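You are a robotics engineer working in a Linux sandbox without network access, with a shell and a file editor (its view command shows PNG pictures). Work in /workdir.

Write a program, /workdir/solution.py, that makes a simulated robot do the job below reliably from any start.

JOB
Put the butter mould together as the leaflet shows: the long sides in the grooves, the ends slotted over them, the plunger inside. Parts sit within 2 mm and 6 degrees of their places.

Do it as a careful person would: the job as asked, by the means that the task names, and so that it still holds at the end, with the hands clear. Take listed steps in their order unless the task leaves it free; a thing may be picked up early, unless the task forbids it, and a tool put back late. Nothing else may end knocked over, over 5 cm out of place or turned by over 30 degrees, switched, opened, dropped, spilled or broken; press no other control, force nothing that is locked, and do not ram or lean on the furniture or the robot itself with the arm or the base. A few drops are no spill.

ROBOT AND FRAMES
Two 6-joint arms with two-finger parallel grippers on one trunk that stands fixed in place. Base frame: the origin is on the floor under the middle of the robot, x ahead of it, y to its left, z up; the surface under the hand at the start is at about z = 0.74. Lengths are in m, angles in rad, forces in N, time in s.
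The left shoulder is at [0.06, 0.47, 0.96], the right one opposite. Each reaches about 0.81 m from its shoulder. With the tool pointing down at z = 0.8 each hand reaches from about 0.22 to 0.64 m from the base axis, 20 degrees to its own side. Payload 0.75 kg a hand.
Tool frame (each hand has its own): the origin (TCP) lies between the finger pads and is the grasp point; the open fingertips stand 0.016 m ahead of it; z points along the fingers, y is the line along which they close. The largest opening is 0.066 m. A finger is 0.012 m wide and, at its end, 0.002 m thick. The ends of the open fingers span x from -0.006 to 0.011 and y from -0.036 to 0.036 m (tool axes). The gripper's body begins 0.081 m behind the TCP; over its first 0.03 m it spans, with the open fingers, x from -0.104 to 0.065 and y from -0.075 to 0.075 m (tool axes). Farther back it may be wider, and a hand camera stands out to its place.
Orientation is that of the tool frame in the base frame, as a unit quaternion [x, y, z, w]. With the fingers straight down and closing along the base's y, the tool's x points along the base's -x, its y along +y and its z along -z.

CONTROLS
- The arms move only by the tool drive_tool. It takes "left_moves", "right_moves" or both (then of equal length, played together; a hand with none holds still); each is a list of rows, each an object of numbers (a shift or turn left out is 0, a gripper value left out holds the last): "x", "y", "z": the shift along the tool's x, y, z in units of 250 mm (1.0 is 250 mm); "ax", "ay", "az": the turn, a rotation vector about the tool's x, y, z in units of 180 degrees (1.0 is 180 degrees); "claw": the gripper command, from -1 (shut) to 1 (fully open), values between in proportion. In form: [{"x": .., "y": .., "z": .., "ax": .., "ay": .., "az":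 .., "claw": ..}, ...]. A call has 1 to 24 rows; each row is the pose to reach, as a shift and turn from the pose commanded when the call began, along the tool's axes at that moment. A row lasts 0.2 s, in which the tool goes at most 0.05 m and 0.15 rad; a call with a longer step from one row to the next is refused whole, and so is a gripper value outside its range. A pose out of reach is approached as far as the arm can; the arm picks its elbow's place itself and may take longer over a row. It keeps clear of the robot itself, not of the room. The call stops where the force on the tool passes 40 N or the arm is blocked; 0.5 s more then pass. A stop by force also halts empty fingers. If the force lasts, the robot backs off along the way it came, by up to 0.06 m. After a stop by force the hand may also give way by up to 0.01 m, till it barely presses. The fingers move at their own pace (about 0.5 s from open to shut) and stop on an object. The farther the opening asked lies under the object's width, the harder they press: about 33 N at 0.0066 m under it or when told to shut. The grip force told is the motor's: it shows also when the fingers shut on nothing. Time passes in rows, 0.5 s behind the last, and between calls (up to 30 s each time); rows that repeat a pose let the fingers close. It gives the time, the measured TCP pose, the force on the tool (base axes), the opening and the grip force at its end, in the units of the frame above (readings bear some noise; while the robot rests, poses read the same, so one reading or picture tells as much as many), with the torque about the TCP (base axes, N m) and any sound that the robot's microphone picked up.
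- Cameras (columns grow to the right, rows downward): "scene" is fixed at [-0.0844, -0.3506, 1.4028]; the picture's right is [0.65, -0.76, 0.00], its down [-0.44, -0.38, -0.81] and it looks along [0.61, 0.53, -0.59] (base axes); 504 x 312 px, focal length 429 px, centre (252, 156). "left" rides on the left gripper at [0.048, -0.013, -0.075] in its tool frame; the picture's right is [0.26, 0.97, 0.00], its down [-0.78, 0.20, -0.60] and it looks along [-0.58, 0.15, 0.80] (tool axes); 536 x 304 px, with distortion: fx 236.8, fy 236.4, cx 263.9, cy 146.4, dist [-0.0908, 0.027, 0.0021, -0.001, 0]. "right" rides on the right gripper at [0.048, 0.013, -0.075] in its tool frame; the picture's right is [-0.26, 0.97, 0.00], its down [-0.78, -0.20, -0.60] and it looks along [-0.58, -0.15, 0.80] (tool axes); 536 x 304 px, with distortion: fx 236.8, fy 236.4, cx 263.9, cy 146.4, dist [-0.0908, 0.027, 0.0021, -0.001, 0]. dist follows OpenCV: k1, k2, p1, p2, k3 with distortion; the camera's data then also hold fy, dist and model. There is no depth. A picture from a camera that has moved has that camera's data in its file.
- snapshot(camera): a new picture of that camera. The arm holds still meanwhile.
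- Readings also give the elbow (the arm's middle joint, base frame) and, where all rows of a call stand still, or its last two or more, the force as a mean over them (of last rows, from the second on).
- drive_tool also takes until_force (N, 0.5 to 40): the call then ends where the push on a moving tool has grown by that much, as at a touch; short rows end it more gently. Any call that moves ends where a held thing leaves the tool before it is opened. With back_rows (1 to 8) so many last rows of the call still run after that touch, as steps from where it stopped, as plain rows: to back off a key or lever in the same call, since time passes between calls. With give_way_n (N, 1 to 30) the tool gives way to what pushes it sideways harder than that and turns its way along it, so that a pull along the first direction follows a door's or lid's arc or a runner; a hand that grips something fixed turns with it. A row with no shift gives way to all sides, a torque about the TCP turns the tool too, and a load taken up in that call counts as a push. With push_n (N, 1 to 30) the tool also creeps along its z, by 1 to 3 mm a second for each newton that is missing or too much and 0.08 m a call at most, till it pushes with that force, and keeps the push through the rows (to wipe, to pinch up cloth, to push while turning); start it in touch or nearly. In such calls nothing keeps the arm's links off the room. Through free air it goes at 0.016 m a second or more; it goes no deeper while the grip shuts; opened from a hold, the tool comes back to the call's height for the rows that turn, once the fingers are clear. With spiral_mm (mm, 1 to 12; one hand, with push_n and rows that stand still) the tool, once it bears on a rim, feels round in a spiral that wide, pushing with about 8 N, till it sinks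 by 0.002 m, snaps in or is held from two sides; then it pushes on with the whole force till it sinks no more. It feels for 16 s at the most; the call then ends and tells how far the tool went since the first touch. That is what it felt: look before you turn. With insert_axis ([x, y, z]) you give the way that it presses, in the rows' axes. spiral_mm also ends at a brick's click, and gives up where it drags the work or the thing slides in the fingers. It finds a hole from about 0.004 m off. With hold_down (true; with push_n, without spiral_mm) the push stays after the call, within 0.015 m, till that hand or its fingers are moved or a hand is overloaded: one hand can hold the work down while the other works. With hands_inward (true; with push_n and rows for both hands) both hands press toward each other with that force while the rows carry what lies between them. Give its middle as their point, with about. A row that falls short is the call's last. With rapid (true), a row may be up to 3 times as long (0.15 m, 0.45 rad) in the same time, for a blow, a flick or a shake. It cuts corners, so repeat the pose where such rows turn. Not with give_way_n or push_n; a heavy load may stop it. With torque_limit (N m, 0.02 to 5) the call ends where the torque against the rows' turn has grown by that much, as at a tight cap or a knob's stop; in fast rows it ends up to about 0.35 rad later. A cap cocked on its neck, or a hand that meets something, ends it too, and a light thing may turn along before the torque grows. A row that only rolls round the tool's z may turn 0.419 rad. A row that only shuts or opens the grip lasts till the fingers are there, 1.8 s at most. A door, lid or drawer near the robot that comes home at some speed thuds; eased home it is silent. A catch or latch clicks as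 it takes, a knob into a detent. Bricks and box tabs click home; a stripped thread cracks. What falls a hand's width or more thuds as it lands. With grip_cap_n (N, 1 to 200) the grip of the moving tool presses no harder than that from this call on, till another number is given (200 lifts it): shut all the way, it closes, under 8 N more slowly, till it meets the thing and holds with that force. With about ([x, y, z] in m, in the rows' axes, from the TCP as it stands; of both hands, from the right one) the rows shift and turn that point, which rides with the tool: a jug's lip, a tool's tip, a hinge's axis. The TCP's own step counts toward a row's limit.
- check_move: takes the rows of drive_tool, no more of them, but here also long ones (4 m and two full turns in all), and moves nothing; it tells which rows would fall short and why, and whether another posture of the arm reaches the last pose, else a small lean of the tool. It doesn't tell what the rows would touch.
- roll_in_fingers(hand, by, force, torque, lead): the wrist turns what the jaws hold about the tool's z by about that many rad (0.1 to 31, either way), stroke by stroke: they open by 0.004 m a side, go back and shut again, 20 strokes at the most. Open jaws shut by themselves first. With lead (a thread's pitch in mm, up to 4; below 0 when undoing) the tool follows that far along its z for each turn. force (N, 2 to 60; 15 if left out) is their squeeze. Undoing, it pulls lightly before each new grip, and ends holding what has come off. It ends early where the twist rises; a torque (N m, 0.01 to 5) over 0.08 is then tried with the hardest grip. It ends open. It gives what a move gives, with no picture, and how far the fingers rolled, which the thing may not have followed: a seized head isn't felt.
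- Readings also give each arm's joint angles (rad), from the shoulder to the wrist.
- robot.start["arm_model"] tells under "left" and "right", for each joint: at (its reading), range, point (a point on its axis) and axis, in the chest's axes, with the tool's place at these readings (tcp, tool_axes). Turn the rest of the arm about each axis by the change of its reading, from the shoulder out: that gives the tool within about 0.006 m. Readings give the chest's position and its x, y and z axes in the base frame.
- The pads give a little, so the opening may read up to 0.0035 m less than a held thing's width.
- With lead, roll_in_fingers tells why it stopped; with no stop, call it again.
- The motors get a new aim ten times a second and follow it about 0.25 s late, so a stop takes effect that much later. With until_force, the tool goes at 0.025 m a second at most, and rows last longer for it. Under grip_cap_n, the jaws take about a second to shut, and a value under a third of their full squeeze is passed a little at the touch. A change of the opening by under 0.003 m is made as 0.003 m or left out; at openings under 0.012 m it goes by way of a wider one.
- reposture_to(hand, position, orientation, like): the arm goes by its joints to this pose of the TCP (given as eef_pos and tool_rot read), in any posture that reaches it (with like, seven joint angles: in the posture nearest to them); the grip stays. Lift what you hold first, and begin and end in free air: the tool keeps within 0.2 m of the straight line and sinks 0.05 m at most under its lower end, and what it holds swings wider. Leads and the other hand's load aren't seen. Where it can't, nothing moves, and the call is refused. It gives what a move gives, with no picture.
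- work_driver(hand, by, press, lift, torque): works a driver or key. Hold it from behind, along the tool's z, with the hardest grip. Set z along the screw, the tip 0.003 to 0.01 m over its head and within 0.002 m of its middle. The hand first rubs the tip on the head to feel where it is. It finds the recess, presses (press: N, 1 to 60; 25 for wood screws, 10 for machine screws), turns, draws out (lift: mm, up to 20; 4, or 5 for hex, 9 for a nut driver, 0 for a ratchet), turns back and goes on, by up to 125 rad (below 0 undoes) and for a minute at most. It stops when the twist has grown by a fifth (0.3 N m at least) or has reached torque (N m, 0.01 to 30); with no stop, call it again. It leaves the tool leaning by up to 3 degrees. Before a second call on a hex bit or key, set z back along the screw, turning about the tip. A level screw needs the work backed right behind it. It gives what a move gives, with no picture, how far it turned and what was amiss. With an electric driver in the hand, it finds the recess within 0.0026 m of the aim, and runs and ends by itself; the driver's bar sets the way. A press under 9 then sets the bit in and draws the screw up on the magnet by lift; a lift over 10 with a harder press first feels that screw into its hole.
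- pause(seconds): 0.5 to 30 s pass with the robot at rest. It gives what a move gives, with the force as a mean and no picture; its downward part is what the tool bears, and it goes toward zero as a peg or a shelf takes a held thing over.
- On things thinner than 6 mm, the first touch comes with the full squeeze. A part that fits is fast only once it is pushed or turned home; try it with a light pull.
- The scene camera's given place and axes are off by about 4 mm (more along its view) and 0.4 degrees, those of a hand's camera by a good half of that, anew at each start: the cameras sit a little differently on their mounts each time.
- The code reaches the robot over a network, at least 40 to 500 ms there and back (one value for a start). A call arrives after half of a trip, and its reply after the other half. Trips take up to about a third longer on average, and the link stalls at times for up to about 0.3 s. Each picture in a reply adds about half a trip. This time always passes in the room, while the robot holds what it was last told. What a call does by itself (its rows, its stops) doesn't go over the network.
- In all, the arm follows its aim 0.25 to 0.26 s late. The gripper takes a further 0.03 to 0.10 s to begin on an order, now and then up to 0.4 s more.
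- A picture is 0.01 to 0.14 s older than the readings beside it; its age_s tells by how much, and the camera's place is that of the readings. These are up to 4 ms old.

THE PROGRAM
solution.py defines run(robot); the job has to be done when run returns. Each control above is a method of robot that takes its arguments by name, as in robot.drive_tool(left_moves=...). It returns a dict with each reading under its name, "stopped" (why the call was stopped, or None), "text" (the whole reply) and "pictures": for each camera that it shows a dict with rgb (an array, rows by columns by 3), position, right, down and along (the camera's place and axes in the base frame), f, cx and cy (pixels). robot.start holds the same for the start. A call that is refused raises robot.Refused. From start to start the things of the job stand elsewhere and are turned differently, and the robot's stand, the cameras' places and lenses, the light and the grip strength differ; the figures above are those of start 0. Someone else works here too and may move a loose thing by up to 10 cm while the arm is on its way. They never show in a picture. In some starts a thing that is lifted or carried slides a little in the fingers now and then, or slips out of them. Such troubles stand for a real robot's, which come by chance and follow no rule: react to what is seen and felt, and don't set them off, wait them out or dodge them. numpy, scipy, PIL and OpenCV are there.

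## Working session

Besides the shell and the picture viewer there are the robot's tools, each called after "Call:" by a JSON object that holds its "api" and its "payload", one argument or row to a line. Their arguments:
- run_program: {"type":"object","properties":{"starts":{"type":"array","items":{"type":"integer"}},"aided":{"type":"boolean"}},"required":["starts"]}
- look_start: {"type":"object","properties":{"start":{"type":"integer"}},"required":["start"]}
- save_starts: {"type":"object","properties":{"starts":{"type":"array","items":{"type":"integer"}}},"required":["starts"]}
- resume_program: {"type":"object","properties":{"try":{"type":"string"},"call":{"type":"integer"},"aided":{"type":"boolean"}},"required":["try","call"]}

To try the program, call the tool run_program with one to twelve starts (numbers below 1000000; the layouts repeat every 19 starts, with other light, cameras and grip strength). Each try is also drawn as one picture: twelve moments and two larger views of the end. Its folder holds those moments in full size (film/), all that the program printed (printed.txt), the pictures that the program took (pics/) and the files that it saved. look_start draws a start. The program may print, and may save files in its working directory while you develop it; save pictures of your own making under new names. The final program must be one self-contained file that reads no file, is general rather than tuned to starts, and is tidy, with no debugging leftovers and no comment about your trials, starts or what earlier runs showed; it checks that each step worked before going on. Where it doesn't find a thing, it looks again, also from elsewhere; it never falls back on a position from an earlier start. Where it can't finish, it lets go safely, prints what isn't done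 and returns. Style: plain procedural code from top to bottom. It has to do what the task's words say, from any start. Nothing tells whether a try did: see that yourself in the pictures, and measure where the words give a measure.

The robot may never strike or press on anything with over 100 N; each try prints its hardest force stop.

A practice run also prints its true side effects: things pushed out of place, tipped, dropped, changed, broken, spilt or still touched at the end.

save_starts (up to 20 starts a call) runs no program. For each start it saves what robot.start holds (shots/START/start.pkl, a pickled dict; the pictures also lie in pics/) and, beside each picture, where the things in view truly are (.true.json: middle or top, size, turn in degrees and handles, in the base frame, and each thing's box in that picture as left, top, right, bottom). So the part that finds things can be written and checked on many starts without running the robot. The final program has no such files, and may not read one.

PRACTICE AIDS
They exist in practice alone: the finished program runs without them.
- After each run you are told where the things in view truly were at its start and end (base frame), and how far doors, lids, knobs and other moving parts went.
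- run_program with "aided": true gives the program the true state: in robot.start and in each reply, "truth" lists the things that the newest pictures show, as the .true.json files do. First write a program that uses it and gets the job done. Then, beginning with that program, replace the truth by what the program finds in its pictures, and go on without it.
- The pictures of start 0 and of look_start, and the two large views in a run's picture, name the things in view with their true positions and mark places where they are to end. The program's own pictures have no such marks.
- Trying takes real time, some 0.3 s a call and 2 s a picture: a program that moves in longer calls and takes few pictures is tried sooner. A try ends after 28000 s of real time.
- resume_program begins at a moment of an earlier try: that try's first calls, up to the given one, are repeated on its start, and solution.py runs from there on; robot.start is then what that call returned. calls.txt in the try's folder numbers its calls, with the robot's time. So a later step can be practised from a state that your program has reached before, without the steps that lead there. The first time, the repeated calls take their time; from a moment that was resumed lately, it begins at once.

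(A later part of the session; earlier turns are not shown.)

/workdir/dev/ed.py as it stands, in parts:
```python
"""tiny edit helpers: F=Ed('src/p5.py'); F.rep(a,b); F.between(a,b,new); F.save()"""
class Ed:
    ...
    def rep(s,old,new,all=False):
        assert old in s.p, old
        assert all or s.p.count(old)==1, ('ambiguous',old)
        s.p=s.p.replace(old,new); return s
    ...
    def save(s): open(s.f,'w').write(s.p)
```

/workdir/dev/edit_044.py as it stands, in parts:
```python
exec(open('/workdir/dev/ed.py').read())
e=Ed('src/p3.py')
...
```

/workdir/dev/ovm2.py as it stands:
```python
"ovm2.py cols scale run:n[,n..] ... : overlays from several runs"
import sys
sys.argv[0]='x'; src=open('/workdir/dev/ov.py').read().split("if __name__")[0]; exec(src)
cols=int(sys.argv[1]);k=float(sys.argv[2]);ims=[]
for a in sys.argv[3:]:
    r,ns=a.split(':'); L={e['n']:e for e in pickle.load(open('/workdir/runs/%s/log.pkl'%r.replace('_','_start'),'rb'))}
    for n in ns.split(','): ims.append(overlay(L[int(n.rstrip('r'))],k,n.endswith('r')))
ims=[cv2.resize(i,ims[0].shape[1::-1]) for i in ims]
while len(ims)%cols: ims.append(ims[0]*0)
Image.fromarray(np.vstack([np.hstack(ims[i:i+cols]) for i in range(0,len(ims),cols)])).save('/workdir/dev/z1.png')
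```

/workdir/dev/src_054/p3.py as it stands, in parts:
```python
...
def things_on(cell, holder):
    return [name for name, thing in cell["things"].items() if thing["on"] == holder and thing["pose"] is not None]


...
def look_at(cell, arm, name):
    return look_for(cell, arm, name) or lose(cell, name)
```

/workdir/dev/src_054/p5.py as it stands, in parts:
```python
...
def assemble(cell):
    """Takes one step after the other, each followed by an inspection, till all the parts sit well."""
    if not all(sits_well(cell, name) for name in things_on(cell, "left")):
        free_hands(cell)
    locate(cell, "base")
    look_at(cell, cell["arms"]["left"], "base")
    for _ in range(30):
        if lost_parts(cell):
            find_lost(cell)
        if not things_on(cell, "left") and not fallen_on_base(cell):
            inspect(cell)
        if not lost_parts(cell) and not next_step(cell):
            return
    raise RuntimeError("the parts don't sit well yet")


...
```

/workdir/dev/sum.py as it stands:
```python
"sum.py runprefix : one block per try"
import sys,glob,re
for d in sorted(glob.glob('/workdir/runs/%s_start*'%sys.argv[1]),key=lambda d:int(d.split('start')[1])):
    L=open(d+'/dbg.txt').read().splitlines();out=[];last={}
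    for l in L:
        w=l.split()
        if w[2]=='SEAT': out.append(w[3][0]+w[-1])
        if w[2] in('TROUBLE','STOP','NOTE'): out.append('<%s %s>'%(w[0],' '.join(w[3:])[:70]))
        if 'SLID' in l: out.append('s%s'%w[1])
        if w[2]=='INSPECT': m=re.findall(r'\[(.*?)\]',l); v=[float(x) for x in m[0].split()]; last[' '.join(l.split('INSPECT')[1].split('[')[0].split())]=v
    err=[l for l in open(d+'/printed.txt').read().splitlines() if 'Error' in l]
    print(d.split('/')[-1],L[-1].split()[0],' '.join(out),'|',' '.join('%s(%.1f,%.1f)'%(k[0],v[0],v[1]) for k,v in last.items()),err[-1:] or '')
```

```bash
cd /workdir && cat dev/dbg.py | head -120; python dev/sum.py 053; python dev/sum.py 054
```

```text
# ======== development hooks
import pickle, time, traceback, os
np.set_printoptions(linewidth=200, suppress=True, precision=2)
DBG = {"n": 0, "calls": 0, "log": [], "fits": [], "cell": None, "t0": time.process_time()}
def fmt(pose):
    v = to_vector(pose); return "[%.1f %.1f %.1f | %.2f %.2f %.2f]" % (*v[:3] / MM, *v[3:] / DEG)
_out = open("dbg.txt", "w")
def say(*a): print("c%d p%d" % (DBG["calls"], DBG["n"]), *a, flush=True, file=_out)
class Spy:
    def __init__(s, r): s.r = r; s.start = r.start; s.Refused = r.Refused
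    def __getattr__(s, k):
        def f(**a):
            DBG["calls"] += 1
            hand = DBG.get("drop"); key = f"{hand}_moves"
            if k == "drive_tool" and key in a and len(a[key]) > 5 and abs(a[key][-1].get("x", 0)) + abs(a[key][-1].get("y", 0)) > 0.3:
                rows = a[key]; n = int(RNG.integers(1, len(rows) - 1)); DBG["drop"] = None; DBG["calls"] += 1
                s.r.drive_tool(**{key: rows[:n - 1] + [dict(r, claw=1.0) for r in rows[n - 1:n + 2]]})
                o = s.r.drive_tool(**{key: [{"claw": -1.0}] * 3}); o["stopped"] = "INJECTED at row %d of %d" % (n, len(rows))
            else: o = getattr(s.r, k)(**a)
            DBG["reply"] = o
            if k == "snapshot":
                DBG["n"] += 1; DBG["truth"] = o.get("truth")
            elif o.get("stopped"): say("STOP", o["stopped"], o["left_eef_pos"], o["right_eef_pos"])
            return o
        return f
_make_view = make_view
def make_view(picture):
    v = _make_view(picture)
    DBG["log"].append({"n": DBG["n"], "call": DBG["calls"], "picture": picture, "fits": [], "truth": DBG.get("truth")}); DBG["view"] = v
    return v
_hide = hide_fingers
def hide_fingers(view, tool, opening, *a):
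    DBG["log"][-1].setdefault("fingers", (tool, opening)); _hide(view, tool, opening, *a)
_fit_edges = fit_edges
def fit_edges(view, shape, guess, spread, others, *a, **k):
    f = _fit_edges(view, shape, guess, spread, others, *a, **k)
    small = lambda s: {k: (v.astype(np.float32) if k != "stuff" else v) for k, v in s.items()}
    DBG["log"][-1]["fits"].append(dict(shape=small(shape), guess=guess, spread=spread, a=a, k=k, fit=f,
                                       others=[({"boxes": s["boxes"], "stuff": s["stuff"]}, p) for s, p in others]))
    return f
_sight = sight
def sight(cell, arm, view, name):
    before = cell["things"][name]["pose"]; n = len(DBG["log"][-1]["fits"])
    ok = _sight(cell, arm, view, name); F = DBG["log"][-1]["fits"][n:]; f = max((x["fit"] for x in F), key=lambda f: f.get("merit", 0))
    DBG["log"][-1]["fits"][n:] = [x for x in F if x["fit"] is f]
    say("sight", arm["hand"], name, "ok" if ok else "FAILED", "fits", len(F), "m%.2f s%.0f z%.1f" % (f["match"], f["support"], f.get("surprise", 0)),
        "moved", fmt(inv(before) @ cell["things"][name]["pose"]))
    return ok
_measure_part = measure_part
def measure_part(cell, arm, view, name, *a):
    g = inv(true_camera(arm)) @ pose_of(cell, name); n = len(DBG["log"][-1]["fits"]); f = _measure_part(cell, arm, view, name, *a)
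    F = DBG["log"][-1]["fits"]; stay = F[n]["fit"]; F[n:] = [x for x in F[n:] if x["fit"]["pose"] is f["pose"]][:1]
    say("part", name, "SLID(%.2f/%.0f)" % (stay["even"], stay["support"]) if f["slid"] else "ok", "e%.2f s%.0f" % (f["even"], f["support"]), "moved", fmt(inv(g) @ f["pose"]), truth_error(cell, name))
    return f
NAMES = {"long": "long mould side", "end": "short mould end", "plunger": "butter mould plunger", "base": "butter mould base"}
def truth_error(cell, name):
    kind = cell["things"][name]["kind"]; T = DBG.get("truth") or []
    if isinstance(T, dict): T = T.get("things", [])
    c = carry(pose_of(cell, name), np.array([0, 0, {"long": .03, "end": .0263, "plunger": .043, "base": .011}[kind]]))
    T = [t for t in T if t["name"] == NAMES[kind]]
    if not T: return ""
    t = min(T, key=lambda t: norm(t["centre"] - c)); return "true-est %s tilt %s" % (np.round((t["centre"] - c) / MM), t.get("tilt"))
def truth_on_base(cell, name, place):
    kind = cell["things"][name]["kind"]; T = DBG.get("truth") or []
    if isinstance(T, dict): T = T.get("things", [])
    tb = [t for t in T if t["name"] == NAMES["base"]]; tp = [t for t in T if t["name"] == NAMES[kind]]
    if not tb or not tp: return ""
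    B = shift(*tb[0]["centre"]) @ turn("z", tb[0]["yaw"] * DEG) @ shift(z=-.011)
    if cell["things"]["base"]["pose"][:3, 0] @ B[:3, 0] < 0: B = B @ HALF_TURN
    F = inv(B @ place @ shift(z={"long": .03, "end": .0263, "plunger": .043}[kind]))
    t = min(tp, key=lambda t: norm(carry(F, np.array(t["centre"]))))
    return "TRUE %s tilt %s" % (np.round(carry(F, np.array(t["centre"])) / MM, 1), t.get("tilt"))
def truth_list(kind):
    T = DBG.get("truth") or []
    if isinstance(T, dict): T = T.get("things", [])
    return ["%s yaw %s tilt %s" % (np.round(np.array(t["centre"]) * 1000), t.get("yaw"), t.get("tilt")) for t in T if t["name"] == NAMES[kind]]
_search_astray = search_astray
def search_astray(cell, view, camera, name, point, hints):
    t = time.process_time(); pose = _search_astray(cell, view, camera, name, point, hints); E = DBG["log"][-1]; th = cell["things"][name]; ok = pose is not None
    E["astray"] = dict(name=name, camera=camera, things=copy.deepcopy(cell["things"]), others=bodies_around(cell, name, camera), hints=hints, point=point)
    E["fits"] = [x for x in E["fits"] if ok and np.allclose(camera @ x["fit"]["pose"], pose)][:1]
    th["pose"] = pose
    say("SEARCH", name, "hint" * len(hints), ok and "e%.2f s%.0f %s" % (E["fits"][0]["fit"]["even"], E["fits"][0]["fit"]["support"], fmt(pose)), ok and truth_error(cell, name), "" if ok else truth_list(th["kind"]), "%.0fs" % (time.process_time() - t))
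    th["pose"] = None
    return pose
_make_arm = make_arm
def make_arm(robot, hand):
    DBG[hand] = _make_arm(robot, hand); return DBG[hand]
_run = run
def run(robot):
    global RNG
    RNG = np.random.default_rng([int(abs(v) * 1e4) for v in robot.start["left_eef_pos"]] + [globals().get("SEED", 0)])
    try: (resume_at(*RESUME) if "RESUME" in globals() else _run)(Spy(robot))
    finally:
        for h in ("left", "right"):
            if h in DBG: e = DBG[h]["errors"]; say(h, "offsets", e[OFFSET] / DEG, "mount", e[MOUNT] / np.repeat([MM, DEG], 3))
        print("cpu %.0f s, pictures %d" % (time.process_time() - DBG["t0"], DBG["n"]))
        pickle.dump(DBG["log"], open("log.pkl", "wb"))
# checkpoints: runs/X/state.pkl = list of (calls, label, args, cell)
import copy
DBG["states"] = []
def checkpoint(cell, label, *args):
    c = copy.deepcopy({k: ({h: {a: b for a, b in arm.items() if a != "robot"} for h, arm in v.items()} if k == "arms" else v) for k, v in cell.items() if k != "robot"})
    args = tuple(a["hand"] if isinstance(a, dict) else a for a in args)
    DBG["states"].append((DBG["calls"], label, args, c)); say("CHECKPOINT", label, *[a for a in args if isinstance(a, str)])
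    pickle.dump(DBG["states"], open("state.pkl", "wb"))
def restore(robot, rundir, call):
    _, label, args, cell = [s for s in pickle.load(open("/workdir/runs/%s/state.pkl" % rundir, "rb")) if s[0] == call][0]
    cell["robot"] = robot; DBG["calls"] = call
    for t in cell["things"].values():
        for k, v in dict(astray=False, last_seen=None, tries=0, pinches=0).items(): t.setdefault(k, v)
    for h, arm in cell["arms"].items(): arm["robot"] = robot; DBG[h] = arm; arm.setdefault("bias", np.zeros(6)); arm.setdefault("settled", False); arm.setdefault("home", shift(*SHOULDER[h]) @ shift(0.27, 0, 0.04) @ HALF_TURN @ POINT_DOWN)
    return cell, args
def resume_at(rundir, call, label=None):
    "replaces run: continue from a checkpoint"
    def run(robot):
        cell, args = restore(robot, rundir, call)
        if label == "recover": recover(cell)
053_start100 c308 sp17 l6.2 l-0.7 sp28 sp29 l-0.6 e0.1 e0.1 p-0.0 <c290 true up plunger [-1.08 -1.09 0. ]> | l(-0.6,-0.2) l(-0.5,-0.4) e(-0.2,0.3) e(-0.1,0.7) p(0.3,0.3) 
053_start106 c335 l2.6 l0.1 e0.5 e0.2 p-0.1 <c273 true up plunger [0.3 1.05 0. ]> <c297 true up plunger [-0.64 0.94 0. ]> <c313 true up plunger [-1.11 1.18 0. ]> | l(-0.3,0.5) l(-0.7,0.7) e(0.7,0.1) e(1.1,0.1) p(-0.6,0.3) 
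053_start113 c320 l0.1 sp30 l-0.7 e-0.4 e0.5 p-0.4 <c282 true up plunger [ 0.4 -1.1 0. ]> <c301 true up plunger [-0.47 -1.14 0. ]> | l(0.8,-0.8) l(-0.1,-0.4) e(-1.2,-0.5) e(-1.1,-0.1) p(0.1,-0.7) 
053_start114 c392 sp7 sp10 l-1.1 sp19 l-0.2 sp36 <c110 stopped in row 7 (left hand): the held thing left the tool; the comman> <c110 the left arm was stopped: stopped in row 7 (left hand): the held thing> <c131 found end 2 [336.6 -23.0 738.8 | -0.34 -0.20 54.08]> sp52 e24.8 e30.2 e25.8 e24.1 <c231 let slide [-0.37 0.42 23.8 0.18 -0.29 0.31]> <c270 stopped in row 6 (left hand): the held thing left the tool; the comman> <c270 the left arm was stopped: stopped in row 6 (left hand): the held thing> <c291 found end 1 [337.7 -26.7 739.7 | -0.35 0.14 -121.70]> e-1.1 p-1.1 | l(-0.8,-0.6) l(-0.6,-0.2) e(-0.1,0.5) e(-0.2,0.6) p(0.0,-1.1) 
053_start115 c294 sp10 l-0.7 sp22 sp27 l-1.1 sp43 sp46 sp47 sp50 e25.5 <c153 let slide [ 1.64 -0.2 22.96 -0.12 -2.6 -0.24]> sp58 sp63 sp64 e0.0 p0.0 <c275 true up plunger [ 0.6 -1.1 0. ]> | l(0.6,-0.1) l(0.6,-0.3) e(-0.1,-1.1) e(0.0,-0.6) p(0.3,-0.1) 
053_start125 c354 <c11 the base has moved> sp17 l-0.2 l-0.3 sp44 sp46 <c149 the end 2 can't be put in with this grip> sp55 e25.5 <c193 let slide [ 0.7 0.06 25.24 0.65 -0.22 0.24]> <c227 stopped in row 19 (right hand): the held thing left the tool; the comm> <c227 the right arm was stopped: stopped in row 19 (right hand): the held th> <c250 found end 1 [357.1 -4.6 739.9 | 0.33 -0.07 57.09]> sp83 e-0.6 p1.2 | l(-0.4,0.3) l(-0.2,0.2) e(0.3,0.2) e(0.5,-0.4) p(1.0,-0.6) 
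053_start129 c484 sp8 l-1.4 <c48 stopped in row 6 (left hand): the held thing left the tool; the comman> <c48 the left arm was stopped: stopped in row 6 (left hand): the held thing> <c67 found long 1 [648.9 527.9 759.8 | 21.82 109.49 102.59]> <c107 the fingers missed the long 1> <c139 the long 1 has moved> <c172 the long 1 has moved> <c197 found long 1 [303.1 258.6 746.4 | 25.82 113.82 113.30]> sp80 sp81 l-0.5 sp97 e-0.4 sp112 sp118 e-0.4 sp132 p-0.5 <c466 true up plunger [-0.62 -1.15 0. ]> | l(0.1,-0.7) l(0.5,-0.3) e(0.3,-0.1) e(-0.3,-0.3) p(-0.1,-1.2) 
053_start207 c345 <c11 the base has moved> l6.0 l-0.1 l6.1 l-0.3 e-0.2 e0.3 p-0.4 | l(-0.5,0.5) l(-0.3,0.7) e(0.6,0.5) e(1.1,0.1) p(-0.5,0.3) 
053_start304 c298 sp11 l5.6 sp15 l5.6 l-1.4 sp30 l9.5 l0.9 e0.7 e-0.1 p-0.5 | l(-0.6,-0.2) l(-0.5,-0.1) e(-0.1,0.2) e(-0.2,0.7) p(0.3,0.3) 
053_start540 c280 sp10 l6.0 l-0.3 l-0.0 e26.2 <c148 let slide [-0.11 0.53 26.22 -0.21 0.02 0.07]> e0.1 p-0.5 | l(-0.1,0.2) l(-0.6,0.7) e(-0.1,0.1) e(0.8,-1.0) p(1.1,0.4) 
053_start547 c409 <c29 the long rack wasn't found> <c61 the long rack wasn't found> <c69 the base isn't as it was> <c97 found base [419.3 99.0 740.0 | 0.00 0.00 62.20]> <c105 found long rack [696.6 466.0 740.0 | 0.00 0.00 -41.66]> l0.3 l1.1 l-0.3 e0.6 <c258 true up end 2 [-0.51 1.59 -0. ]> e0.0 p0.1 | l(-0.5,-0.3) l(-0.0,-0.0) e(0.3,0.1) e(0.2,0.5) p(0.5,-0.1) 
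053_start558 c720 <c31 the long rack can't be brought within reach> <c51 the long rack has moved> sp18 <c74 found long 1 [588.2 508.2 748.6 | -4.28 12.72 -137.19]> <c85 found long 1 [587.5 508.4 748.6 | -4.24 12.60 -137.13]> <c96 found long 1 [586.8 508.0 749.2 | -4.62 12.21 -137.46]> <c153 found long 1 [587.9 506.8 743.3 | 11.08 4.06 42.01]> <c212 the long 1 wasn't found> <c270 found long 1 [424.1 169.9 754.1 | -11.54 -88.15 146.25]> <c270 take off ['long 1']> <c300 found long 1 [831.3 91.1 817.8 | 175.19 -18.59 -29.81]> <c302 the long 1 is out of reach> sp120 l0.5 <c350 the long 1 is out of reach> <c369 found long 1 [831.0 92.5 819.1 | 175.85 -16.75 -28.01]> <c376 the long 1 is out of reach> <c395 found long 1 [831.0 92.1 818.9 | 175.82 -16.99 -27.78]> <c402 the long 1 is out of reach> <c421 found long 1 [830.8 92.1 819.3 | 175.67 -17.26 -27.42]> <c430 found long 1 [830.9 92.5 818.7 | 175.65 -16.38 -28.28]> <c432 the long 1 is out of reach> <c451 found long 1 [830.6 92.6 818.6 | 175.69 -16.59 -28.62]> <c458 the long 1 is out of reach> <c477 found long 1 [831.5 92.4 818.5 | 175.80 -16.42 -27.99]> <c484 the long 1 is out of reach> <c503 found long 1 [830.8 91.5 818.2 | 175.75 -17.34 -28.44]> <c510 the long 1 is out of reach> <c529 found long 1 [830.6 91.9 818.1 | 175.82 -16.99 -28.91]> <c538 found long 1 [831.3 92.1 818.5 | 175.86 -16.73 -28.38]> <c540 the long 1 is out of reach> <c559 found long 1 [830.7 92.3 818.5 | 175.88 -16.78 -27.95]> <c566 the long 1 is out of reach> <c585 found long 1 [811.5 92.8 761.4 | -1.16 18.34 -10.87]> <c592 the long 1 is out of reach> <c661 the long 1 wasn't found> <c703 found long 1 [409.8 113.9 770.7 | 8.14 131.16 108.40]> <c703 take off ['long 1']> <c718 the fingers missed the long 1> | l(-0.6,-0.6) 
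054_start301 c526 l1.1 l0.5 <c126 the left arm was stopped: INJECTED drop of end 2> <c147 found end 2 [373.5 225.9 747.1 | 23.67 -113.61 -113.81]> <c157 unseen long 2> <c166 found long 2 [483.5 221.2 754.9 | -2.59 11.30 -143.21]> <c166 take off ['long 2']> l-2.2 <c289 the base has moved> e3.0 e22.9 <c390 let slide [-0.33 0.88 22.66 0.05 -0.23 0.17]> <c412 the left arm was stopped: INJECTED drop of plunger> <c437 found plunger [387.2 47.8 768.0 | 80.10 -73.17 -60.28]> p-0.6 | l(-0.5,0.3) l(-0.8,0.4) e(0.5,0.4) e(0.6,-0.1) p(0.1,0.5) 
054_start306 c452 l-0.1 sp27 sp29 l6.0 l-0.1 <c138 the left arm was stopped: INJECTED drop of end 2> <c159 found end 2 [631.4 279.8 750.8 | 57.00 -86.20 -94.04]> e0.2 sp87 e-0.3 <c322 the plunger has moved> <c349 the left arm was stopped: INJECTED drop of plunger> <c368 found plunger [385.4 128.1 747.1 | -15.48 -32.60 141.49]> <c374 true up end 2 [ 0.92 0.94 -0. ]> p-0.1 <c432 true up plunger [-1.03 0.63 -0. ]> | l(-0.6,0.3) l(-0.5,0.7) e(0.7,0.4) e(0.9,0.4) p(-0.3,0.2) 
054_start310 c603 <c27 stopped in row 4 (left hand): the held thing left the tool; the comman> <c27 the left arm was stopped: stopped in row 4 (left hand): the held thing> <c46 found long 2 [422.3 618.6 748.4 | -0.87 -0.35 153.26]> l-0.1 l-0.6 e0.6 e0.8 <c250 the left arm was stopped: INJECTED drop of plunger> <c269 found plunger [571.6 431.8 767.1 | 86.64 -59.60 -50.28]> <c275 true up end 2 [0.72 1.23 0. ]> p38.6 p40.1 p45.8 sp129 <c425 the plunger can't be put in with this grip> p40.5 p40.1 p38.9 p47.8 sp169 p1.3 <c566 true up plunger [-0.96 -0.1 0. ]> <c583 true up plunger [-1.35 -0.21 0. ]> | l(0.3,-0.7) l(-0.1,-0.0) e(0.3,-0.4) e(0.2,0.1) p(0.2,-0.0) 
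054_start311 c679 <c19 found base [470.4 73.7 740.0 | 0.00 0.00 -15.01]> <c25 the base has moved> <c65 the left arm was stopped: INJECTED drop of long 1> <c84 found long 1 [488.9 72.5 761.5 | -1.96 -115.06 112.01]> <c84 take off ['long 1']> sp45 <c158 stopped in row 6 (left hand): the held thing left the tool; the comman> <c158 the left arm was stopped: stopped in row 6 (left hand): the held thing> <c177 found long 1 [416.1 352.6 741.0 | 0.60 -0.06 -18.37]> sp59 l0.4 <c221 stopped in row 6 (left hand): the held thing left the tool; the comman> <c221 the left arm was stopped: stopped in row 6 (left hand): the held thing> <c240 found long 2 [562.9 351.3 744.6 | 88.67 21.70 22.61]> sp88 sp93 sp95 sp96 l0.3 e25.7 <c382 let slide [ 0.69 -0.87 25.42 -0.24 -0.25 0.59]> sp130 e-0.1 sp143 <c489 the left arm was stopped: INJECTED drop of plunger> <c508 found plunger [365.9 232.7 767.7 | 19.10 129.39 107.35]> sp167 <c566 the plunger isn't as it was> <c587 found plunger [320.3 -27.3 766.7 | 96.73 -31.35 -27.04]> p0.5 | l(0.0,0.5) l(0.5,0.2) e(0.4,-1.1) e(0.3,0.2) p(0.1,0.1) 
054_start312 c501 l7.5 l0.4 <c89 the left arm was stopped: INJECTED drop of long 1> <c108 found long 1 [429.2 87.6 766.1 | 26.86 -113.38 -111.95]> <c108 take off ['long 1']> <c180 unseen long 2> <c189 found long 2 [450.8 170.0 754.5 | 3.35 -11.56 -152.27]> <c189 take off ['long 2']> sp76 l6.8 l6.0 l6.1 l6.4 l6.8 l1.4 l0.2 e1.9 e0.7 <c478 the left arm was stopped: INJECTED drop of plunger> | l(0.9,0.3) l(0.2,0.4) e(0.2,-0.2) e(0.6,-1.3) p(0.3,0.2) 
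054_start313 c516 sp15 l5.0 l-1.0 l6.5 sp35 l9.2 l7.0 l1.3 e0.0 <c231 the left arm was stopped: INJECTED drop of end 1> <c250 found end 1 [546.4 248.6 745.1 | 37.95 103.80 104.51]> <c265 found end 1 [524.4 263.8 744.8 | 36.81 104.53 105.31]> <c274 found end 1 [500.0 282.6 745.6 | 35.23 108.51 106.43]> <c283 found end 1 [462.2 296.5 744.5 | 33.90 106.72 108.38]> e26.1 <c365 let slide [ 1.31 1.03 25.59 -0.23 -0.54 -0.08]> <c374 true up end 1 [0.62 1.34 0. ]> <c401 the left arm was stopped: INJECTED drop of plunger> <c428 found plunger [406.4 -64.8 770.4 | 81.95 -68.55 -57.21]> p-0.5 | l(-0.5,-0.2) l(-0.8,0.4) e(0.3,0.8) e(0.6,0.5) p(-0.1,0.4) 
054_start314 c448 <c41 the left arm was stopped: INJECTED drop of long 2> <c60 found long 2 [444.9 46.5 772.3 | -21.85 143.39 -104.42]> <c60 take off ['long 2']> <c108 stopped in row 15 (left hand): the held thing left the tool; the comma> <c108 the left arm was stopped: stopped in row 15 (left hand): the held thin> <c127 found long 2 [331.3 317.3 740.3 | -0.42 -1.12 150.22]> l-0.2 sp54 sp56 l0.3 sp67 e0.3 e0.3 <c357 the left arm was stopped: INJECTED drop of plunger> <c376 found plunger [494.0 153.0 811.1 | 4.30 -2.03 15.43]> <c376 take off ['plunger']> p-0.4 | l(-0.0,0.0) l(0.2,0.3) e(0.5,-0.1) e(0.6,-0.4) p(0.6,0.4) 
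054_start315 c638 sp14 l0.1 l0.5 sp36 sp41 <c130 the left arm was stopped: INJECTED drop of end 2> <c149 found end 2 [442.6 80.4 788.0 | 0.09 -0.00 -61.34]> <c149 take off ['end 2']> sp56 e0.7 sp79 sp87 sp92 e0.8 <c315 true up end 1 [ 0.89 1.21 -0. ]> <c342 the left arm was stopped: INJECTED drop of plunger> <c356 the base isn't as it was> <c370 the base isn't as it was> <c380 stopped in row 5 (left hand): the force on the tool passed its limit a> <c380 the left arm was stopped: stopped in row 5 (left hand): the force on t> <c418 the base wasn't found> <c460 the base wasn't found> <c477 found base [490.0 146.0 740.0 | 0.00 0.00 29.04]> <c498 the plunger isn't as it was> <c517 found plunger [290.1 551.6 766.0 | 75.42 -81.31 -67.73]> sp168 p-0.1 <c616 true up plunger [-1.03 0.77 0. ]> | l(-0.3,0.1) l(-1.0,-0.2) e(0.3,0.0) e(-0.3,0.5) p(0.1,0.1) 
054_start515 c506 <c31 found plunger [566.6 373.6 736.4 | -3.61 -2.51 0.32]> <c37 the base has moved> sp27 l-0.2 sp41 l6.0 l3.3 sp47 l3.9 sp50 l9.3 sp56 sp58 l6.8 l4.4 l2.5 sp72 sp73 sp81 e24.4 <c260 let slide [ 0.05 -0.47 24.22 -0.22 -0.14 -0.33]> sp91 <c300 stopped in row 11 (left hand): the held thing left the tool; the comma> <c300 the left arm was stopped: stopped in row 11 (left hand): the held thin> <c319 found end 1 [474.0 114.6 751.4 | 12.17 7.63 -111.77]> sp107 e-1.2 <c402 the left arm was stopped: INJECTED drop of plunger> <c421 found plunger [537.2 168.5 813.1 | -0.92 -0.49 -33.73]> <c421 take off ['plunger']> p-0.7 <c489 true up plunger [ 1.57 0.84 -0. ]> | l(0.3,-0.2) l(0.5,0.1) e(-0.0,-0.2) e(-0.2,-0.1) p(0.7,-0.1) 
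054_start558 c513 <c21 the base has moved> sp19 l-0.0 <c91 the left arm was stopped: INJECTED drop of long 2> <c112 found long 2 [428.1 -16.9 743.2 | -14.89 115.37 -121.15]> sp46 l-0.3 <c204 stopped in row 6 (right hand): the held thing left the tool; the comma> <c204 the right arm was stopped: stopped in row 6 (right hand): the held thi> <c227 found end 2 [555.8 -186.1 748.0 | -0.13 -0.61 -5.78]> sp72 <c266 the left arm was stopped: INJECTED drop of end 2> <c287 found end 2 [326.3 282.6 794.3 | -92.15 -154.47 -0.77]> sp96 e-0.4 <c373 found end 2 [351.3 312.8 745.4 | -50.82 -92.85 93.05]> sp121 sp126 e-0.3 p-0.0 | l(0.8,0.3) l(0.9,0.2) e(0.4,-1.4) e(0.7,-0.6) p(1.1,-0.1) 
```

```bash
cd /workdir && python - <<'E'
exec(open('/workdir/dev/ed.py').read())
e=Ed('src/p5.py')
e.rep('''    look_at(cell, cell["arms"]["left"], "base")
    for _ in range(30):''','''    if "plunger" not in things_on(cell, "left"):
        look_at(cell, cell["arms"]["left"], "base")
    for _ in range(30):''')
e.save()
E
for d in runs/05[34]_start* runs/040_start*; do echo $d $(grep "part plunger" $d/dbg.txt 2>/dev/null | awk '{print $2 ":" $6}' | tr '\n' ' '); done; grep -n "plunger" runs/054_start310/dbg.txt | cut -c1-220 | sed -n 1,70p
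```

```text
runs/053_start100 p77:e0.95 p78:e0.98
runs/053_start106 p72:e0.97 p73:e0.89
runs/053_start113 p78:e0.87 p79:e0.94
runs/053_start114 p109:e0.98 p110:e0.93
runs/053_start115 p74:e0.97 p75:e0.99
runs/053_start125 p94:e0.96 p95:e0.95
runs/053_start129 p131:e0.94 p132:e0.98
runs/053_start207 p97:e0.90 p98:e0.95
runs/053_start304 p78:e0.98 p79:e0.98
runs/053_start540 p74:e0.97 p75:e0.96
runs/053_start547 p117:e0.91 p118:e0.98
runs/053_start558
runs/054_start301 p127:e0.95 p145:e1.00 p151:e0.99 p152:e0.90
runs/054_start306 p103:e0.99 p118:e0.98 p119:e0.98
runs/054_start310 p77:e1.00 p93:e1.00 p99:e0.99 p100:e0.96 p105:e0.97 p106:e0.98 p114:e0.33 p114:e0.33 p121:e0.34 p121:e0.34 p129:e0.00 p129:e0.83 p131:e0.78 p139:e0.98 p140:e0.98 p149:e0.47 p149:e0.47 p156:e0.42 p156:e0.42 p163:e0.44 p163:e0.44 p169:e0.02 p169:e0.94
runs/054_start311 p143:e0.98 p144:e0.98 p149:e0.99 p160:e1.00 p166:e0.94 p167:e0.98 p182:e1.00 p188:e0.98 p189:e0.98
runs/054_start312 p153:e0.96
runs/054_start313 p127:e0.99 p141:e0.98 p146:e0.93 p147:e0.98
runs/054_start314 p105:e0.99 p114:e0.89 p115:e0.96 p122:e0.96 p123:e0.96
runs/054_start315 p103:e0.92 p112:e0.03 p112:e0.03 p139:e0.01 p139:e0.01 p162:e1.00 p168:e0.93 p169:e0.93 p173:e0.86 p174:e0.94
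runs/054_start515 p125:e0.85 p135:e0.95 p136:e0.95 p142:e0.98 p143:e0.97
runs/054_start558 p137:e0.96 p138:e0.96
runs/040_start200
runs/040_start201
runs/040_start202
runs/040_start203
runs/040_start204
runs/040_start205
runs/040_start206
runs/040_start207
runs/040_start208
runs/040_start209
runs/040_start210
runs/040_start211
3:c13 p4 sight left plunger ok fits 1 m0.97 s45 z1.3 moved [1.2 3.7 -0.0 | 0.00 -0.00 0.47]
234:c238 p73 CHECKPOINT fetch plunger
235:c238 p73 CHECKPOINT take plunger
236:c240 p74 sight left plunger ok fits 1 m0.96 s46 z1.5 moved [3.9 2.1 -0.0 | 0.00 0.00 0.07]
237:c240 p74 GRIP plunger left [0.0 0.0 71.0 | 127.28 -127.28 -0.00] at [490.5 454.9 740.0 | 0.00 0.00 -23.01]
238:c242 p75 sight left plunger ok fits 1 m0.99 s75 z1.8 moved [-2.3 -1.0 -0.0 | -0.00 0.00 -0.26]
239:c244 p76 sight left plunger ok fits 1 m0.99 s83 z1.2 moved [-0.4 0.0 -0.0 | -0.00 0.00 -0.01]
240:c247 p77 part plunger ok e1.00 s92 moved [0.8 0.1 2.1 | 0.15 -0.18 0.08] true-est [-4.  4.  2.] tilt 0
241:c250 p77 TROUBLE the left arm was stopped: INJECTED drop of plunger
247:c265 p80 VIEW plunger rise 0 0.42 [ 0.22  0.58 -4.14 -0.    0.01 -0.  ]
248:c265 p80 VIEW plunger rise 6 0.37 [-0.03 -0.7   5.72  0.    0.   -0.  ]
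249:c265 p80 VIEW plunger rise 12 0.30 [-0.16 -0.88 13.12  0.01 -0.   -0.  ]
250:c265 p80 VIEW plunger rise 18 0.44 [-0.65  1.47 19.2  -0.01 -0.01 -0.  ]
251:c265 p80 VIEW plunger rise 24 0.51 [ 0.1   0.01 24.42  0.    0.   -0.  ]
252:c265 p80 VIEW plunger rise 30 0.38 [-0.06 -0.02 29.67  0.   -0.    0.  ]
253:c265 p80 VIEW plunger rise 36 0.37 [-0.81  1.68 34.28 -0.01 -0.02  0.  ]
254:c265 p80 VIEW plunger rise 42 0.35 [ 0.17  0.98 42.55 -0.01  0.   -0.  ]
255:c265 p80 VIEW plunger rise 48 0.23 [ 0.37 -0.62 49.21  0.    0.01 -0.  ]
257:c267 p81 SEARCH plunger  e0.99 s120 [571.8 434.0 766.2 | 86.41 -59.49 -50.32] true-est [-2.  2.  2.] tilt 101  8s
258:c269 p82 SEARCH plunger hint e0.99 s78 [571.6 431.8 767.1 | 86.64 -59.60 -50.28] true-est [-2.  4.  2.] tilt 101  7s
259:c269 p82 NOTE found plunger [571.6 431.8 767.1 | 86.64 -59.60 -50.28]
285:c288 p88 CHECKPOINT fetch plunger
286:c288 p88 CHECKPOINT take plunger
287:c290 p89 sight left plunger ok fits 1 m0.99 s103 z0.1 moved [0.2 -0.1 -0.8 | -0.07 -0.10 0.27]
288:c290 p89 GRIP plunger left [0.0 13.0 36.0 | 69.28 -69.28 69.28] at [572.5 431.9 767.2 | 86.38 -59.82 -50.21]
289:c292 p90 sight left plunger ok fits 1 m0.94 s75 z0.7 moved [-0.2 0.5 0.5 | 0.01 0.04 0.01]
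290:c294 p91 sight left plunger ok fits 1 m0.94 s54 z0.5 moved [-0.2 0.2 -0.1 | 0.04 -0.03 0.04]
291:c296 p92 sight left plunger ok fits 1 m0.93 s51 z0.5 moved [0.0 0.0 -0.0 | 0.00 0.01 -0.01]
292:c301 p93 part plunger ok e1.00 s31 moved [0.4 1.6 -0.6 | 0.64 -0.61 -0.01] true-est [-3.  4.  4.] tilt 98
293:c301 p93 CHECKPOINT hand_over left plunger
295:c311 p95 sight right plunger ok fits 1 m1.00 s67 z3.9 moved [1.3 -1.1 -2.1 | -15.20 0.18 1.53]
296:c313 p96 sight right plunger ok fits 1 m0.98 s62 z0.8 moved [-0.1 -1.8 -0.2 | -0.32 0.13 0.01]
297:c315 p97 sight right plunger ok fits 1 m0.96 s101 z0.9 moved [0.2 0.3 0.1 | -0.40 0.23 -0.05]
298:c317 p98 sight right plunger ok fits 1 m0.96 s102 z1.0 moved [0.2 0.5 -0.0 | -0.12 0.05 0.00]
299:c327 p99 part plunger ok e0.99 s107 moved [0.3 0.2 -0.4 | -0.73 -0.02 0.07] true-est [-2. -2. -1.] tilt 18
300:c329 p100 part plunger ok e0.96 s110 moved [0.0 -0.1 -0.1 | -0.02 0.00 0.01] true-est [-4. -1.  0.] tilt 1
301:c334 p100 CHECKPOINT take plunger
302:c338 p101 sight left plunger ok fits 1 m0.97 s49 z1.2 moved [0.8 -5.3 -0.0 | -0.00 0.00 -0.19]
303:c338 p101 GRIP plunger left [0.0 0.0 71.0 | 127.28 127.28 0.00] at [299.7 48.2 740.0 | -0.00 0.00 -25.04]
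304:c340 p102 sight left plunger ok fits 1 m1.00 s76 z0.8 moved [-1.2 0.0 -0.0 | 0.00 0.00 0.05]
305:c342 p103 sight left plunger ok fits 1 m0.97 s69 z1.1 moved [-0.4 -0.1 -0.0 | 0.00 -0.00 0.11]
306:c344 p104 sight left plunger ok fits 1 m0.96 s68 z0.3 moved [-0.0 -0.3 0.0 | 0.00 -0.00 0.03]
307:c347 p105 part plunger ok e0.97 s62 moved [-1.5 -0.5 1.6 | -0.15 0.49 0.13] true-est [-2.  3.  2.] tilt 2
308:c347 p105 CHECKPOINT fit_in plunger
310:c349 p106 part plunger ok e0.98 s70 moved [-0.0 -0.1 0.1 | 0.09 -0.01 -0.07] true-est [-3.  3.  0.] tilt 1
328:c367 p112 SEAT plunger 38.6
331:c371 p114 part plunger ok e0.33 s15 moved [-0.0 -1.3 0.1 | -0.57 0.01 0.20] true-est [-6. -0.  5.] tilt 11
332:c371 p114 part plunger ok e0.33 s15 moved [-0.0 -1.3 0.1 | -0.57 0.01 0.20] true-est [-6. -0.  5.] tilt 11
349:c391 p119 SEAT plunger 40.1
352:c395 p121 part plunger ok e0.34 s15 moved [-0.2 -1.6 0.1 | -0.72 0.09 0.03] true-est [-5.  0.  6.] tilt 10
353:c395 p121 part plunger ok e0.34 s15 moved [-0.2 -1.6 0.1 | -0.72 0.09 0.03] true-est [-5.  0.  6.] tilt 10
369:c412 p127 SEAT plunger 45.8
372:c416 p129 part plunger ok e0.00 s0 moved [0.1 0.0 -0.0 | 0.03 -0.05 1.02] true-est [-0. -1.  9.] tilt 13
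373:c416 p129 part plunger SLID(0.00/0) e0.83 s117 moved [-2.3 -14.2 -4.9 | -11.54 1.19 0.82] true-est [-0. -1.  9.] tilt 13
375:c420 p131 part plunger ok e0.78 s117 moved [-0.0 -0.0 -0.0 | -0.03 0.02 0.04] true-est [-2.  1. 14.] tilt 5
376:c425 p131 TROUBLE the plunger can't be put in with this grip
390:c440 p134 CHECKPOINT fetch plunger
391:c440 p134 CHECKPOINT take plunger
392:c442 p135 sight left plunger ok fits 1 m0.93 s81 z0.6 moved [-3.1 -1.5 -0.0 | 0.00 -0.00 -0.35]
393:c442 p135 GRIP plunger left [0.0 0.0 71.0 | 127.28 127.28 0.00] at [361.6 246.1 740.0 | 0.00 0.00 54.41]
394:c444 p136 sight left plunger ok fits 1 m0.97 s72 z0.8 moved [-0.2 0.7 -0.0 | 0.00 -0.00 -0.01]
395:c446 p137 sight left plunger ok fits 1 m0.95 s60 z0.6 moved [-0.2 0.2 -0.0 | 0.00 -0.00 0.02]
396:c448 p138 sight left plunger ok fits 1 m0.96 s63 z0.6 moved [-0.2 -0.3 0.0 | 0.00 -0.00 0.03]
397:c451 p139 part plunger ok e0.98 s63 moved [2.4 -0.8 2.6 | -0.28 -1.11 0.45] true-est [-2.  3.  3.] tilt 2
398:c451 p139 CHECKPOINT fit_in plunger
400:c453 p140 part plunger ok e0.98 s70 moved [-0.0 0.1 0.3 | 0.14 -0.07 -0.07] true-est [-4.  2.  0.] tilt 1
420:c474 p147 SEAT plunger 40.5
423:c478 p149 part plunger ok e0.47 s33 moved [0.5 0.4 0.1 | 0.35 -0.18 -0.92] true-est [-3.  6.  4.] tilt 10
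424:c478 p149 part plunger ok e0.47 s33 moved [0.5 0.4 0.1 | 0.35 -0.18 -0.92] true-est [-3.  6.  4.] tilt 10
440:c495 p154 SEAT plunger 40.1
```

```bash
cd /workdir && sed -n 308,375p runs/054_start310/dbg.txt | cut -c1-200; sed -n 398,424p runs/054_start310/dbg.txt | cut -c1-200; python dev/ovm2.py 2 1.5 054_310:106,110,112,114,145,147
```

```text
c347 p105 CHECKPOINT fit_in plunger
c349 p106 sight left base ok fits 1 m0.98 s71 z0.6 moved [-4.5 0.3 0.0 | -0.00 0.00 0.29]
c349 p106 part plunger ok e0.98 s70 moved [-0.0 -0.1 0.1 | 0.09 -0.01 -0.07] true-est [-3.  3.  0.] tilt 1
c351 p107 sight left base ok fits 1 m0.99 s107 z0.8 moved [-0.9 0.9 0.0 | -0.00 -0.00 0.06]
c353 p108 sight left base ok fits 1 m0.99 s155 z0.6 moved [0.4 -0.3 -0.0 | 0.00 0.00 -0.01]
c353 p108 HOVER 0 [-0.97 -0.19 52.77  0.18  0.16  0.01]
c355 p109 sight left base ok fits 1 m0.94 s141 z2.7 moved [0.1 0.1 0.0 | 0.00 0.00 -0.00]
c355 p109 HOVER 1 [-0.4  -0.68 54.21  0.14 -0.06  0.03]
c357 p110 sight left base ok fits 1 m0.91 s142 z0.4 moved [-0.0 0.1 0.0 | -0.00 0.00 -0.00]
c357 p110 HOVER 2 [-0.76 -0.29 54.9  -0.12 -0.05 -0.22]
c359 p111 sight left base ok fits 1 m0.94 s140 z0.5 moved [0.0 0.0 0.0 | 0.00 -0.00 -0.00]
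c359 p111 HOVER 3 [-0.19  0.53 55.13  0.03  0.18  0.09]
c360 p111 DOWN 51.1 [-0.46  0.29 52.94 -0.06  0.14  0.09] [0. 0.]
c361 p111 DOWN 47.1 [-0.45  0.13 48.34 -0.06  0.15  0.08] [0. 0.]
c362 p111 DOWN 43.1 [ 0.4  -0.93 46.28 -0.38  0.05 -0.04] [0. 0.]
c363 p111 DOWN 39.1 [ 2.25 -1.01 44.09 -0.48  0.01  0.2 ] [0.   0.47]
c364 p111 DOWN 35.1 [ 4.36 -1.53 41.52 -0.7  -0.05  0.41] [-1.12  0.97]
c365 p111 DOWN 31.1 [ 6.48 -2.06 39.05 -0.91 -0.12  0.65] [-2.    1.73]
c367 p112 sight left base ok fits 1 m0.90 s136 z1.0 moved [-0.0 -0.4 -0.0 | 0.00 0.00 0.40]
c367 p112 END [ 6.73 -1.54 38.63 -1.   -0.13  0.26]
c367 p112 SEAT plunger 38.6
c369 p113 sight left base ok fits 2 m0.86 s128 z3.2 moved [-0.0 0.6 0.0 | 0.00 0.00 -0.24]
c371 p114 sight left base ok fits 5 m0.74 s55 z0.2 moved [0.1 0.0 -0.0 | 0.00 -0.00 -0.02]
c371 p114 part plunger ok e0.33 s15 moved [-0.0 -1.3 0.1 | -0.57 0.01 0.20] true-est [-6. -0.  5.] tilt 11
c371 p114 part plunger ok e0.33 s15 moved [-0.0 -1.3 0.1 | -0.57 0.01 0.20] true-est [-6. -0.  5.] tilt 11
c373 p115 sight left base ok fits 2 m0.84 s82 z1.5 moved [-0.2 0.4 0.0 | 0.00 0.00 -0.17]
c375 p116 sight left base ok fits 2 m0.85 s136 z1.2 moved [0.3 0.3 0.0 | 0.00 0.00 -0.01]
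c375 p116 HOVER 0 [-0.   -1.13 58.56 -0.3  -0.15  0.1 ]
c379 p117 sight left base ok fits 1 m0.87 s146 z0.4 moved [0.0 0.2 0.0 | -0.00 0.00 -0.01]
c379 p117 HOVER 3 [-0.88 -0.43 56.52  0.08 -0.09  0.07]
c382 p118 sight left base ok fits 2 m0.86 s127 z0.5 moved [0.0 0.1 0.0 | -0.00 0.00 0.00]
c382 p118 HOVER 5 [-0.02 -0.12 55.62  0.28  0.05 -0.01]
c383 p118 DOWN 51.6 [ 0.04 -0.02 51.28  0.27  0.04 -0.01] [0. 0.]
c384 p118 DOWN 47.6 [-0.08  0.95 46.68  0.38  0.08 -0.03] [0. 0.]
c385 p118 DOWN 43.6 [-0.38  0.25 43.18  0.27  0.05 -0.04] [ 0.   -0.47]
c386 p118 DOWN 39.6 [-0.34 -0.38 41.17  0.24  0.16 -0.04] [ 0.   -0.47]
c387 p118 DOWN 35.6 [-0.02 -2.07 40.1  -0.24  0.14 -0.06] [ 0.   -0.47]
c388 p118 DOWN 31.6 [ 1.53 -2.88 38.62 -0.45  0.07  0.15] [0.   0.56]
c389 p118 DOWN 27.6 [ 1.08 -3.47 38.87 -1.1   0.24  0.28] [-0.77  2.  ]
c391 p119 sight left base ok fits 1 m0.90 s129 z0.5 moved [0.1 0.0 0.0 | -0.00 0.00 -0.04]
c391 p119 END [ 0.73 -1.65 40.14 -0.82  0.14  0.4 ]
c391 p119 SEAT plunger 40.1
c393 p120 sight left base ok fits 2 m0.86 s130 z0.3 moved [0.0 0.2 0.0 | -0.00 0.00 -0.03]
c395 p121 sight left base ok fits 5 m0.72 s54 z0.2 moved [-0.0 0.0 0.0 | -0.00 -0.00 -0.01]
c395 p121 part plunger ok e0.34 s15 moved [-0.2 -1.6 0.1 | -0.72 0.09 0.03] true-est [-5.  0.  6.] tilt 10
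c395 p121 part plunger ok e0.34 s15 moved [-0.2 -1.6 0.1 | -0.72 0.09 0.03] true-est [-5.  0.  6.] tilt 10
c397 p122 sight left base ok fits 2 m0.85 s79 z1.0 moved [0.2 -0.1 -0.0 | -0.00 0.00 -0.01]
c399 p123 sight left base ok fits 1 m0.91 s138 z1.0 moved [0.1 0.3 0.0 | -0.00 0.00 0.02]
c399 p123 HOVER 0 [-0.02 -0.81 54.88 -0.16 -0.16  0.01]
c402 p124 sight left base ok fits 1 m0.89 s143 z1.1 moved [0.0 0.2 0.0 | -0.00 0.00 -0.02]
c402 p124 HOVER 2 [-0.78 -1.3  55.71 -0.03 -0.02  0.19]
c404 p125 sight left base ok fits 1 m0.94 s134 z0.6 moved [-0.0 0.0 0.0 | -0.00 0.00 0.00]
c404 p125 HOVER 3 [-0.09  1.19 54.97  0.01  0.23 -0.19]
c406 p126 sight left base ok fits 1 m0.93 s138 z0.3 moved [-0.0 0.1 0.0 | -0.00 0.00 0.00]
c406 p126 HOVER 4 [-0.21 -0.14 54.96 -0.03  0.01 -0.04]
c407 p126 DOWN 51.0 [-0.41 -0.77 52.46 -0.17 -0.03 -0.04] [0. 0.]
c408 p126 DOWN 47.0 [-0.68 -1.97 49.78 -0.39 -0.09 -0.05] [0.   0.38]
c409 p126 DOWN 43.0 [-1.5   0.46 45.66 -0.09  0.13 -0.05] [0.34 1.37]
c410 p126 DOWN 39.0 [-1.57  0.52 45.38 -0.35  0.17 -0.17] [1.09 1.37]
c412 p127 sight left base ok fits 1 m0.89 s128 z1.5 moved [0.5 -2.4 -0.0 | -0.00 0.00 -0.08]
c412 p127 END [-1.56  4.14 45.75 -0.07  0.06 -0.06]
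c412 p127 SEAT plunger 45.8
c414 p128 sight left base ok fits 2 m0.85 s121 z0.4 moved [-0.0 -0.1 -0.0 | -0.00 0.00 0.03]
c416 p129 sight left base ok fits 5 m0.70 s55 z1.9 moved [-0.1 -0.0 -0.0 | 0.00 0.00 0.02]
c416 p129 part plunger ok e0.00 s0 moved [0.1 0.0 -0.0 | 0.03 -0.05 1.02] true-est [-0. -1.  9.] tilt 13
c416 p129 part plunger SLID(0.00/0) e0.83 s117 moved [-2.3 -14.2 -4.9 | -11.54 1.19 0.82] true-est [-0. -1.  9.] tilt 13
c418 p130 sight left base ok fits 2 m0.82 s154 z0.6 moved [-0.2 -0.2 -0.0 | 0.00 0.00 0.03]
c420 p131 part plunger ok e0.78 s117 moved [-0.0 -0.0 -0.0 | -0.03 0.02 0.04] true-est [-2.  1. 14.] tilt 5
c451 p139 CHECKPOINT fit_in plunger
c453 p140 sight left base ok fits 1 m0.95 s71 z0.2 moved [-0.0 0.2 0.0 | 0.00 0.00 -0.16]
c453 p140 part plunger ok e0.98 s70 moved [-0.0 0.1 0.3 | 0.14 -0.07 -0.07] true-est [-4.  2.  0.] tilt 1
c455 p141 sight left base ok fits 5 m0.76 s87 z1.0 moved [-1.1 0.1 -0.0 | 0.00 -0.01 0.24]
c457 p142 sight left base ok fits 1 m0.93 s132 z0.4 moved [0.3 -0.4 -0.0 | 0.00 0.00 -0.00]
c457 p142 HOVER 0 [ 0.31  2.37 52.55  0.58  0.11  0.08]
c460 p143 sight left base ok fits 1 m0.93 s147 z3.3 moved [-0.0 0.4 0.0 | -0.00 -0.00 -0.01]
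c460 p143 HOVER 2 [ 0.04 -2.48 55.65 -0.4  -0.2   0.23]
c462 p144 sight left base ok fits 1 m0.91 s132 z0.4 moved [-0.0 0.1 0.0 | -0.00 0.00 0.01]
c462 p144 HOVER 3 [ 0.55  0.53 53.89  0.17  0.11  0.14]
c464 p145 sight left base ok fits 1 m0.95 s141 z0.5 moved [0.0 0.1 0.0 | -0.00 0.00 0.00]
c464 p145 HOVER 4 [-0.66 -0.07 55.4  -0.13 -0.09  0.1 ]
c466 p146 sight left base ok fits 1 m0.94 s133 z0.2 moved [-0.0 -0.0 -0.0 | 0.00 0.00 0.00]
c466 p146 HOVER 5 [ 0.48  0.44 54.74  0.19  0.08 -0.13]
c467 p146 DOWN 50.7 [ 0.35  0.03 51.85 -0.05  0.13 -0.13] [0. 0.]
c468 p146 DOWN 46.7 [ 0.35 -0.19 48.54  0.09  0.06 -0.14] [0. 0.]
c469 p146 DOWN 42.7 [-0.95 -1.31 46.05 -0.16  0.1  -0.29] [0. 0.]
c470 p146 DOWN 38.7 [-1.28 -1.63 44.66 -0.3   0.17 -0.4 ] [0.47 0.66]
c471 p146 DOWN 34.7 [-3.14 -2.27 41.68 -0.54  0.22 -0.51] [1.11 1.47]
c472 p146 DOWN 30.7 [-4.54 -2.46 39.39 -0.68  0.29 -0.77] [2. 2.]
c474 p147 sight left base ok fits 5 m0.80 s133 z2.7 moved [1.9 0.5 0.0 | -0.00 0.00 -0.27]
c474 p147 END [-5.94 -0.68 40.47 -0.24 -0.14 -0.63]
c474 p147 SEAT plunger 40.5
c476 p148 sight left base ok fits 5 m0.58 s102 z1.6 moved [0.6 0.4 0.0 | -0.00 0.00 0.02]
c478 p149 sight left base ok fits 1 m0.97 s69 z1.1 moved [-0.0 0.1 0.0 | 0.00 0.00 0.17]
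c478 p149 part plunger ok e0.47 s33 moved [0.5 0.4 0.1 | 0.35 -0.18 -0.92] true-est [-3.  6.  4.] tilt 10
c478 p149 part plunger ok e0.47 s33 moved [0.5 0.4 0.1 | 0.35 -0.18 -0.92] true-est [-3.  6.  4.] tilt 10
```

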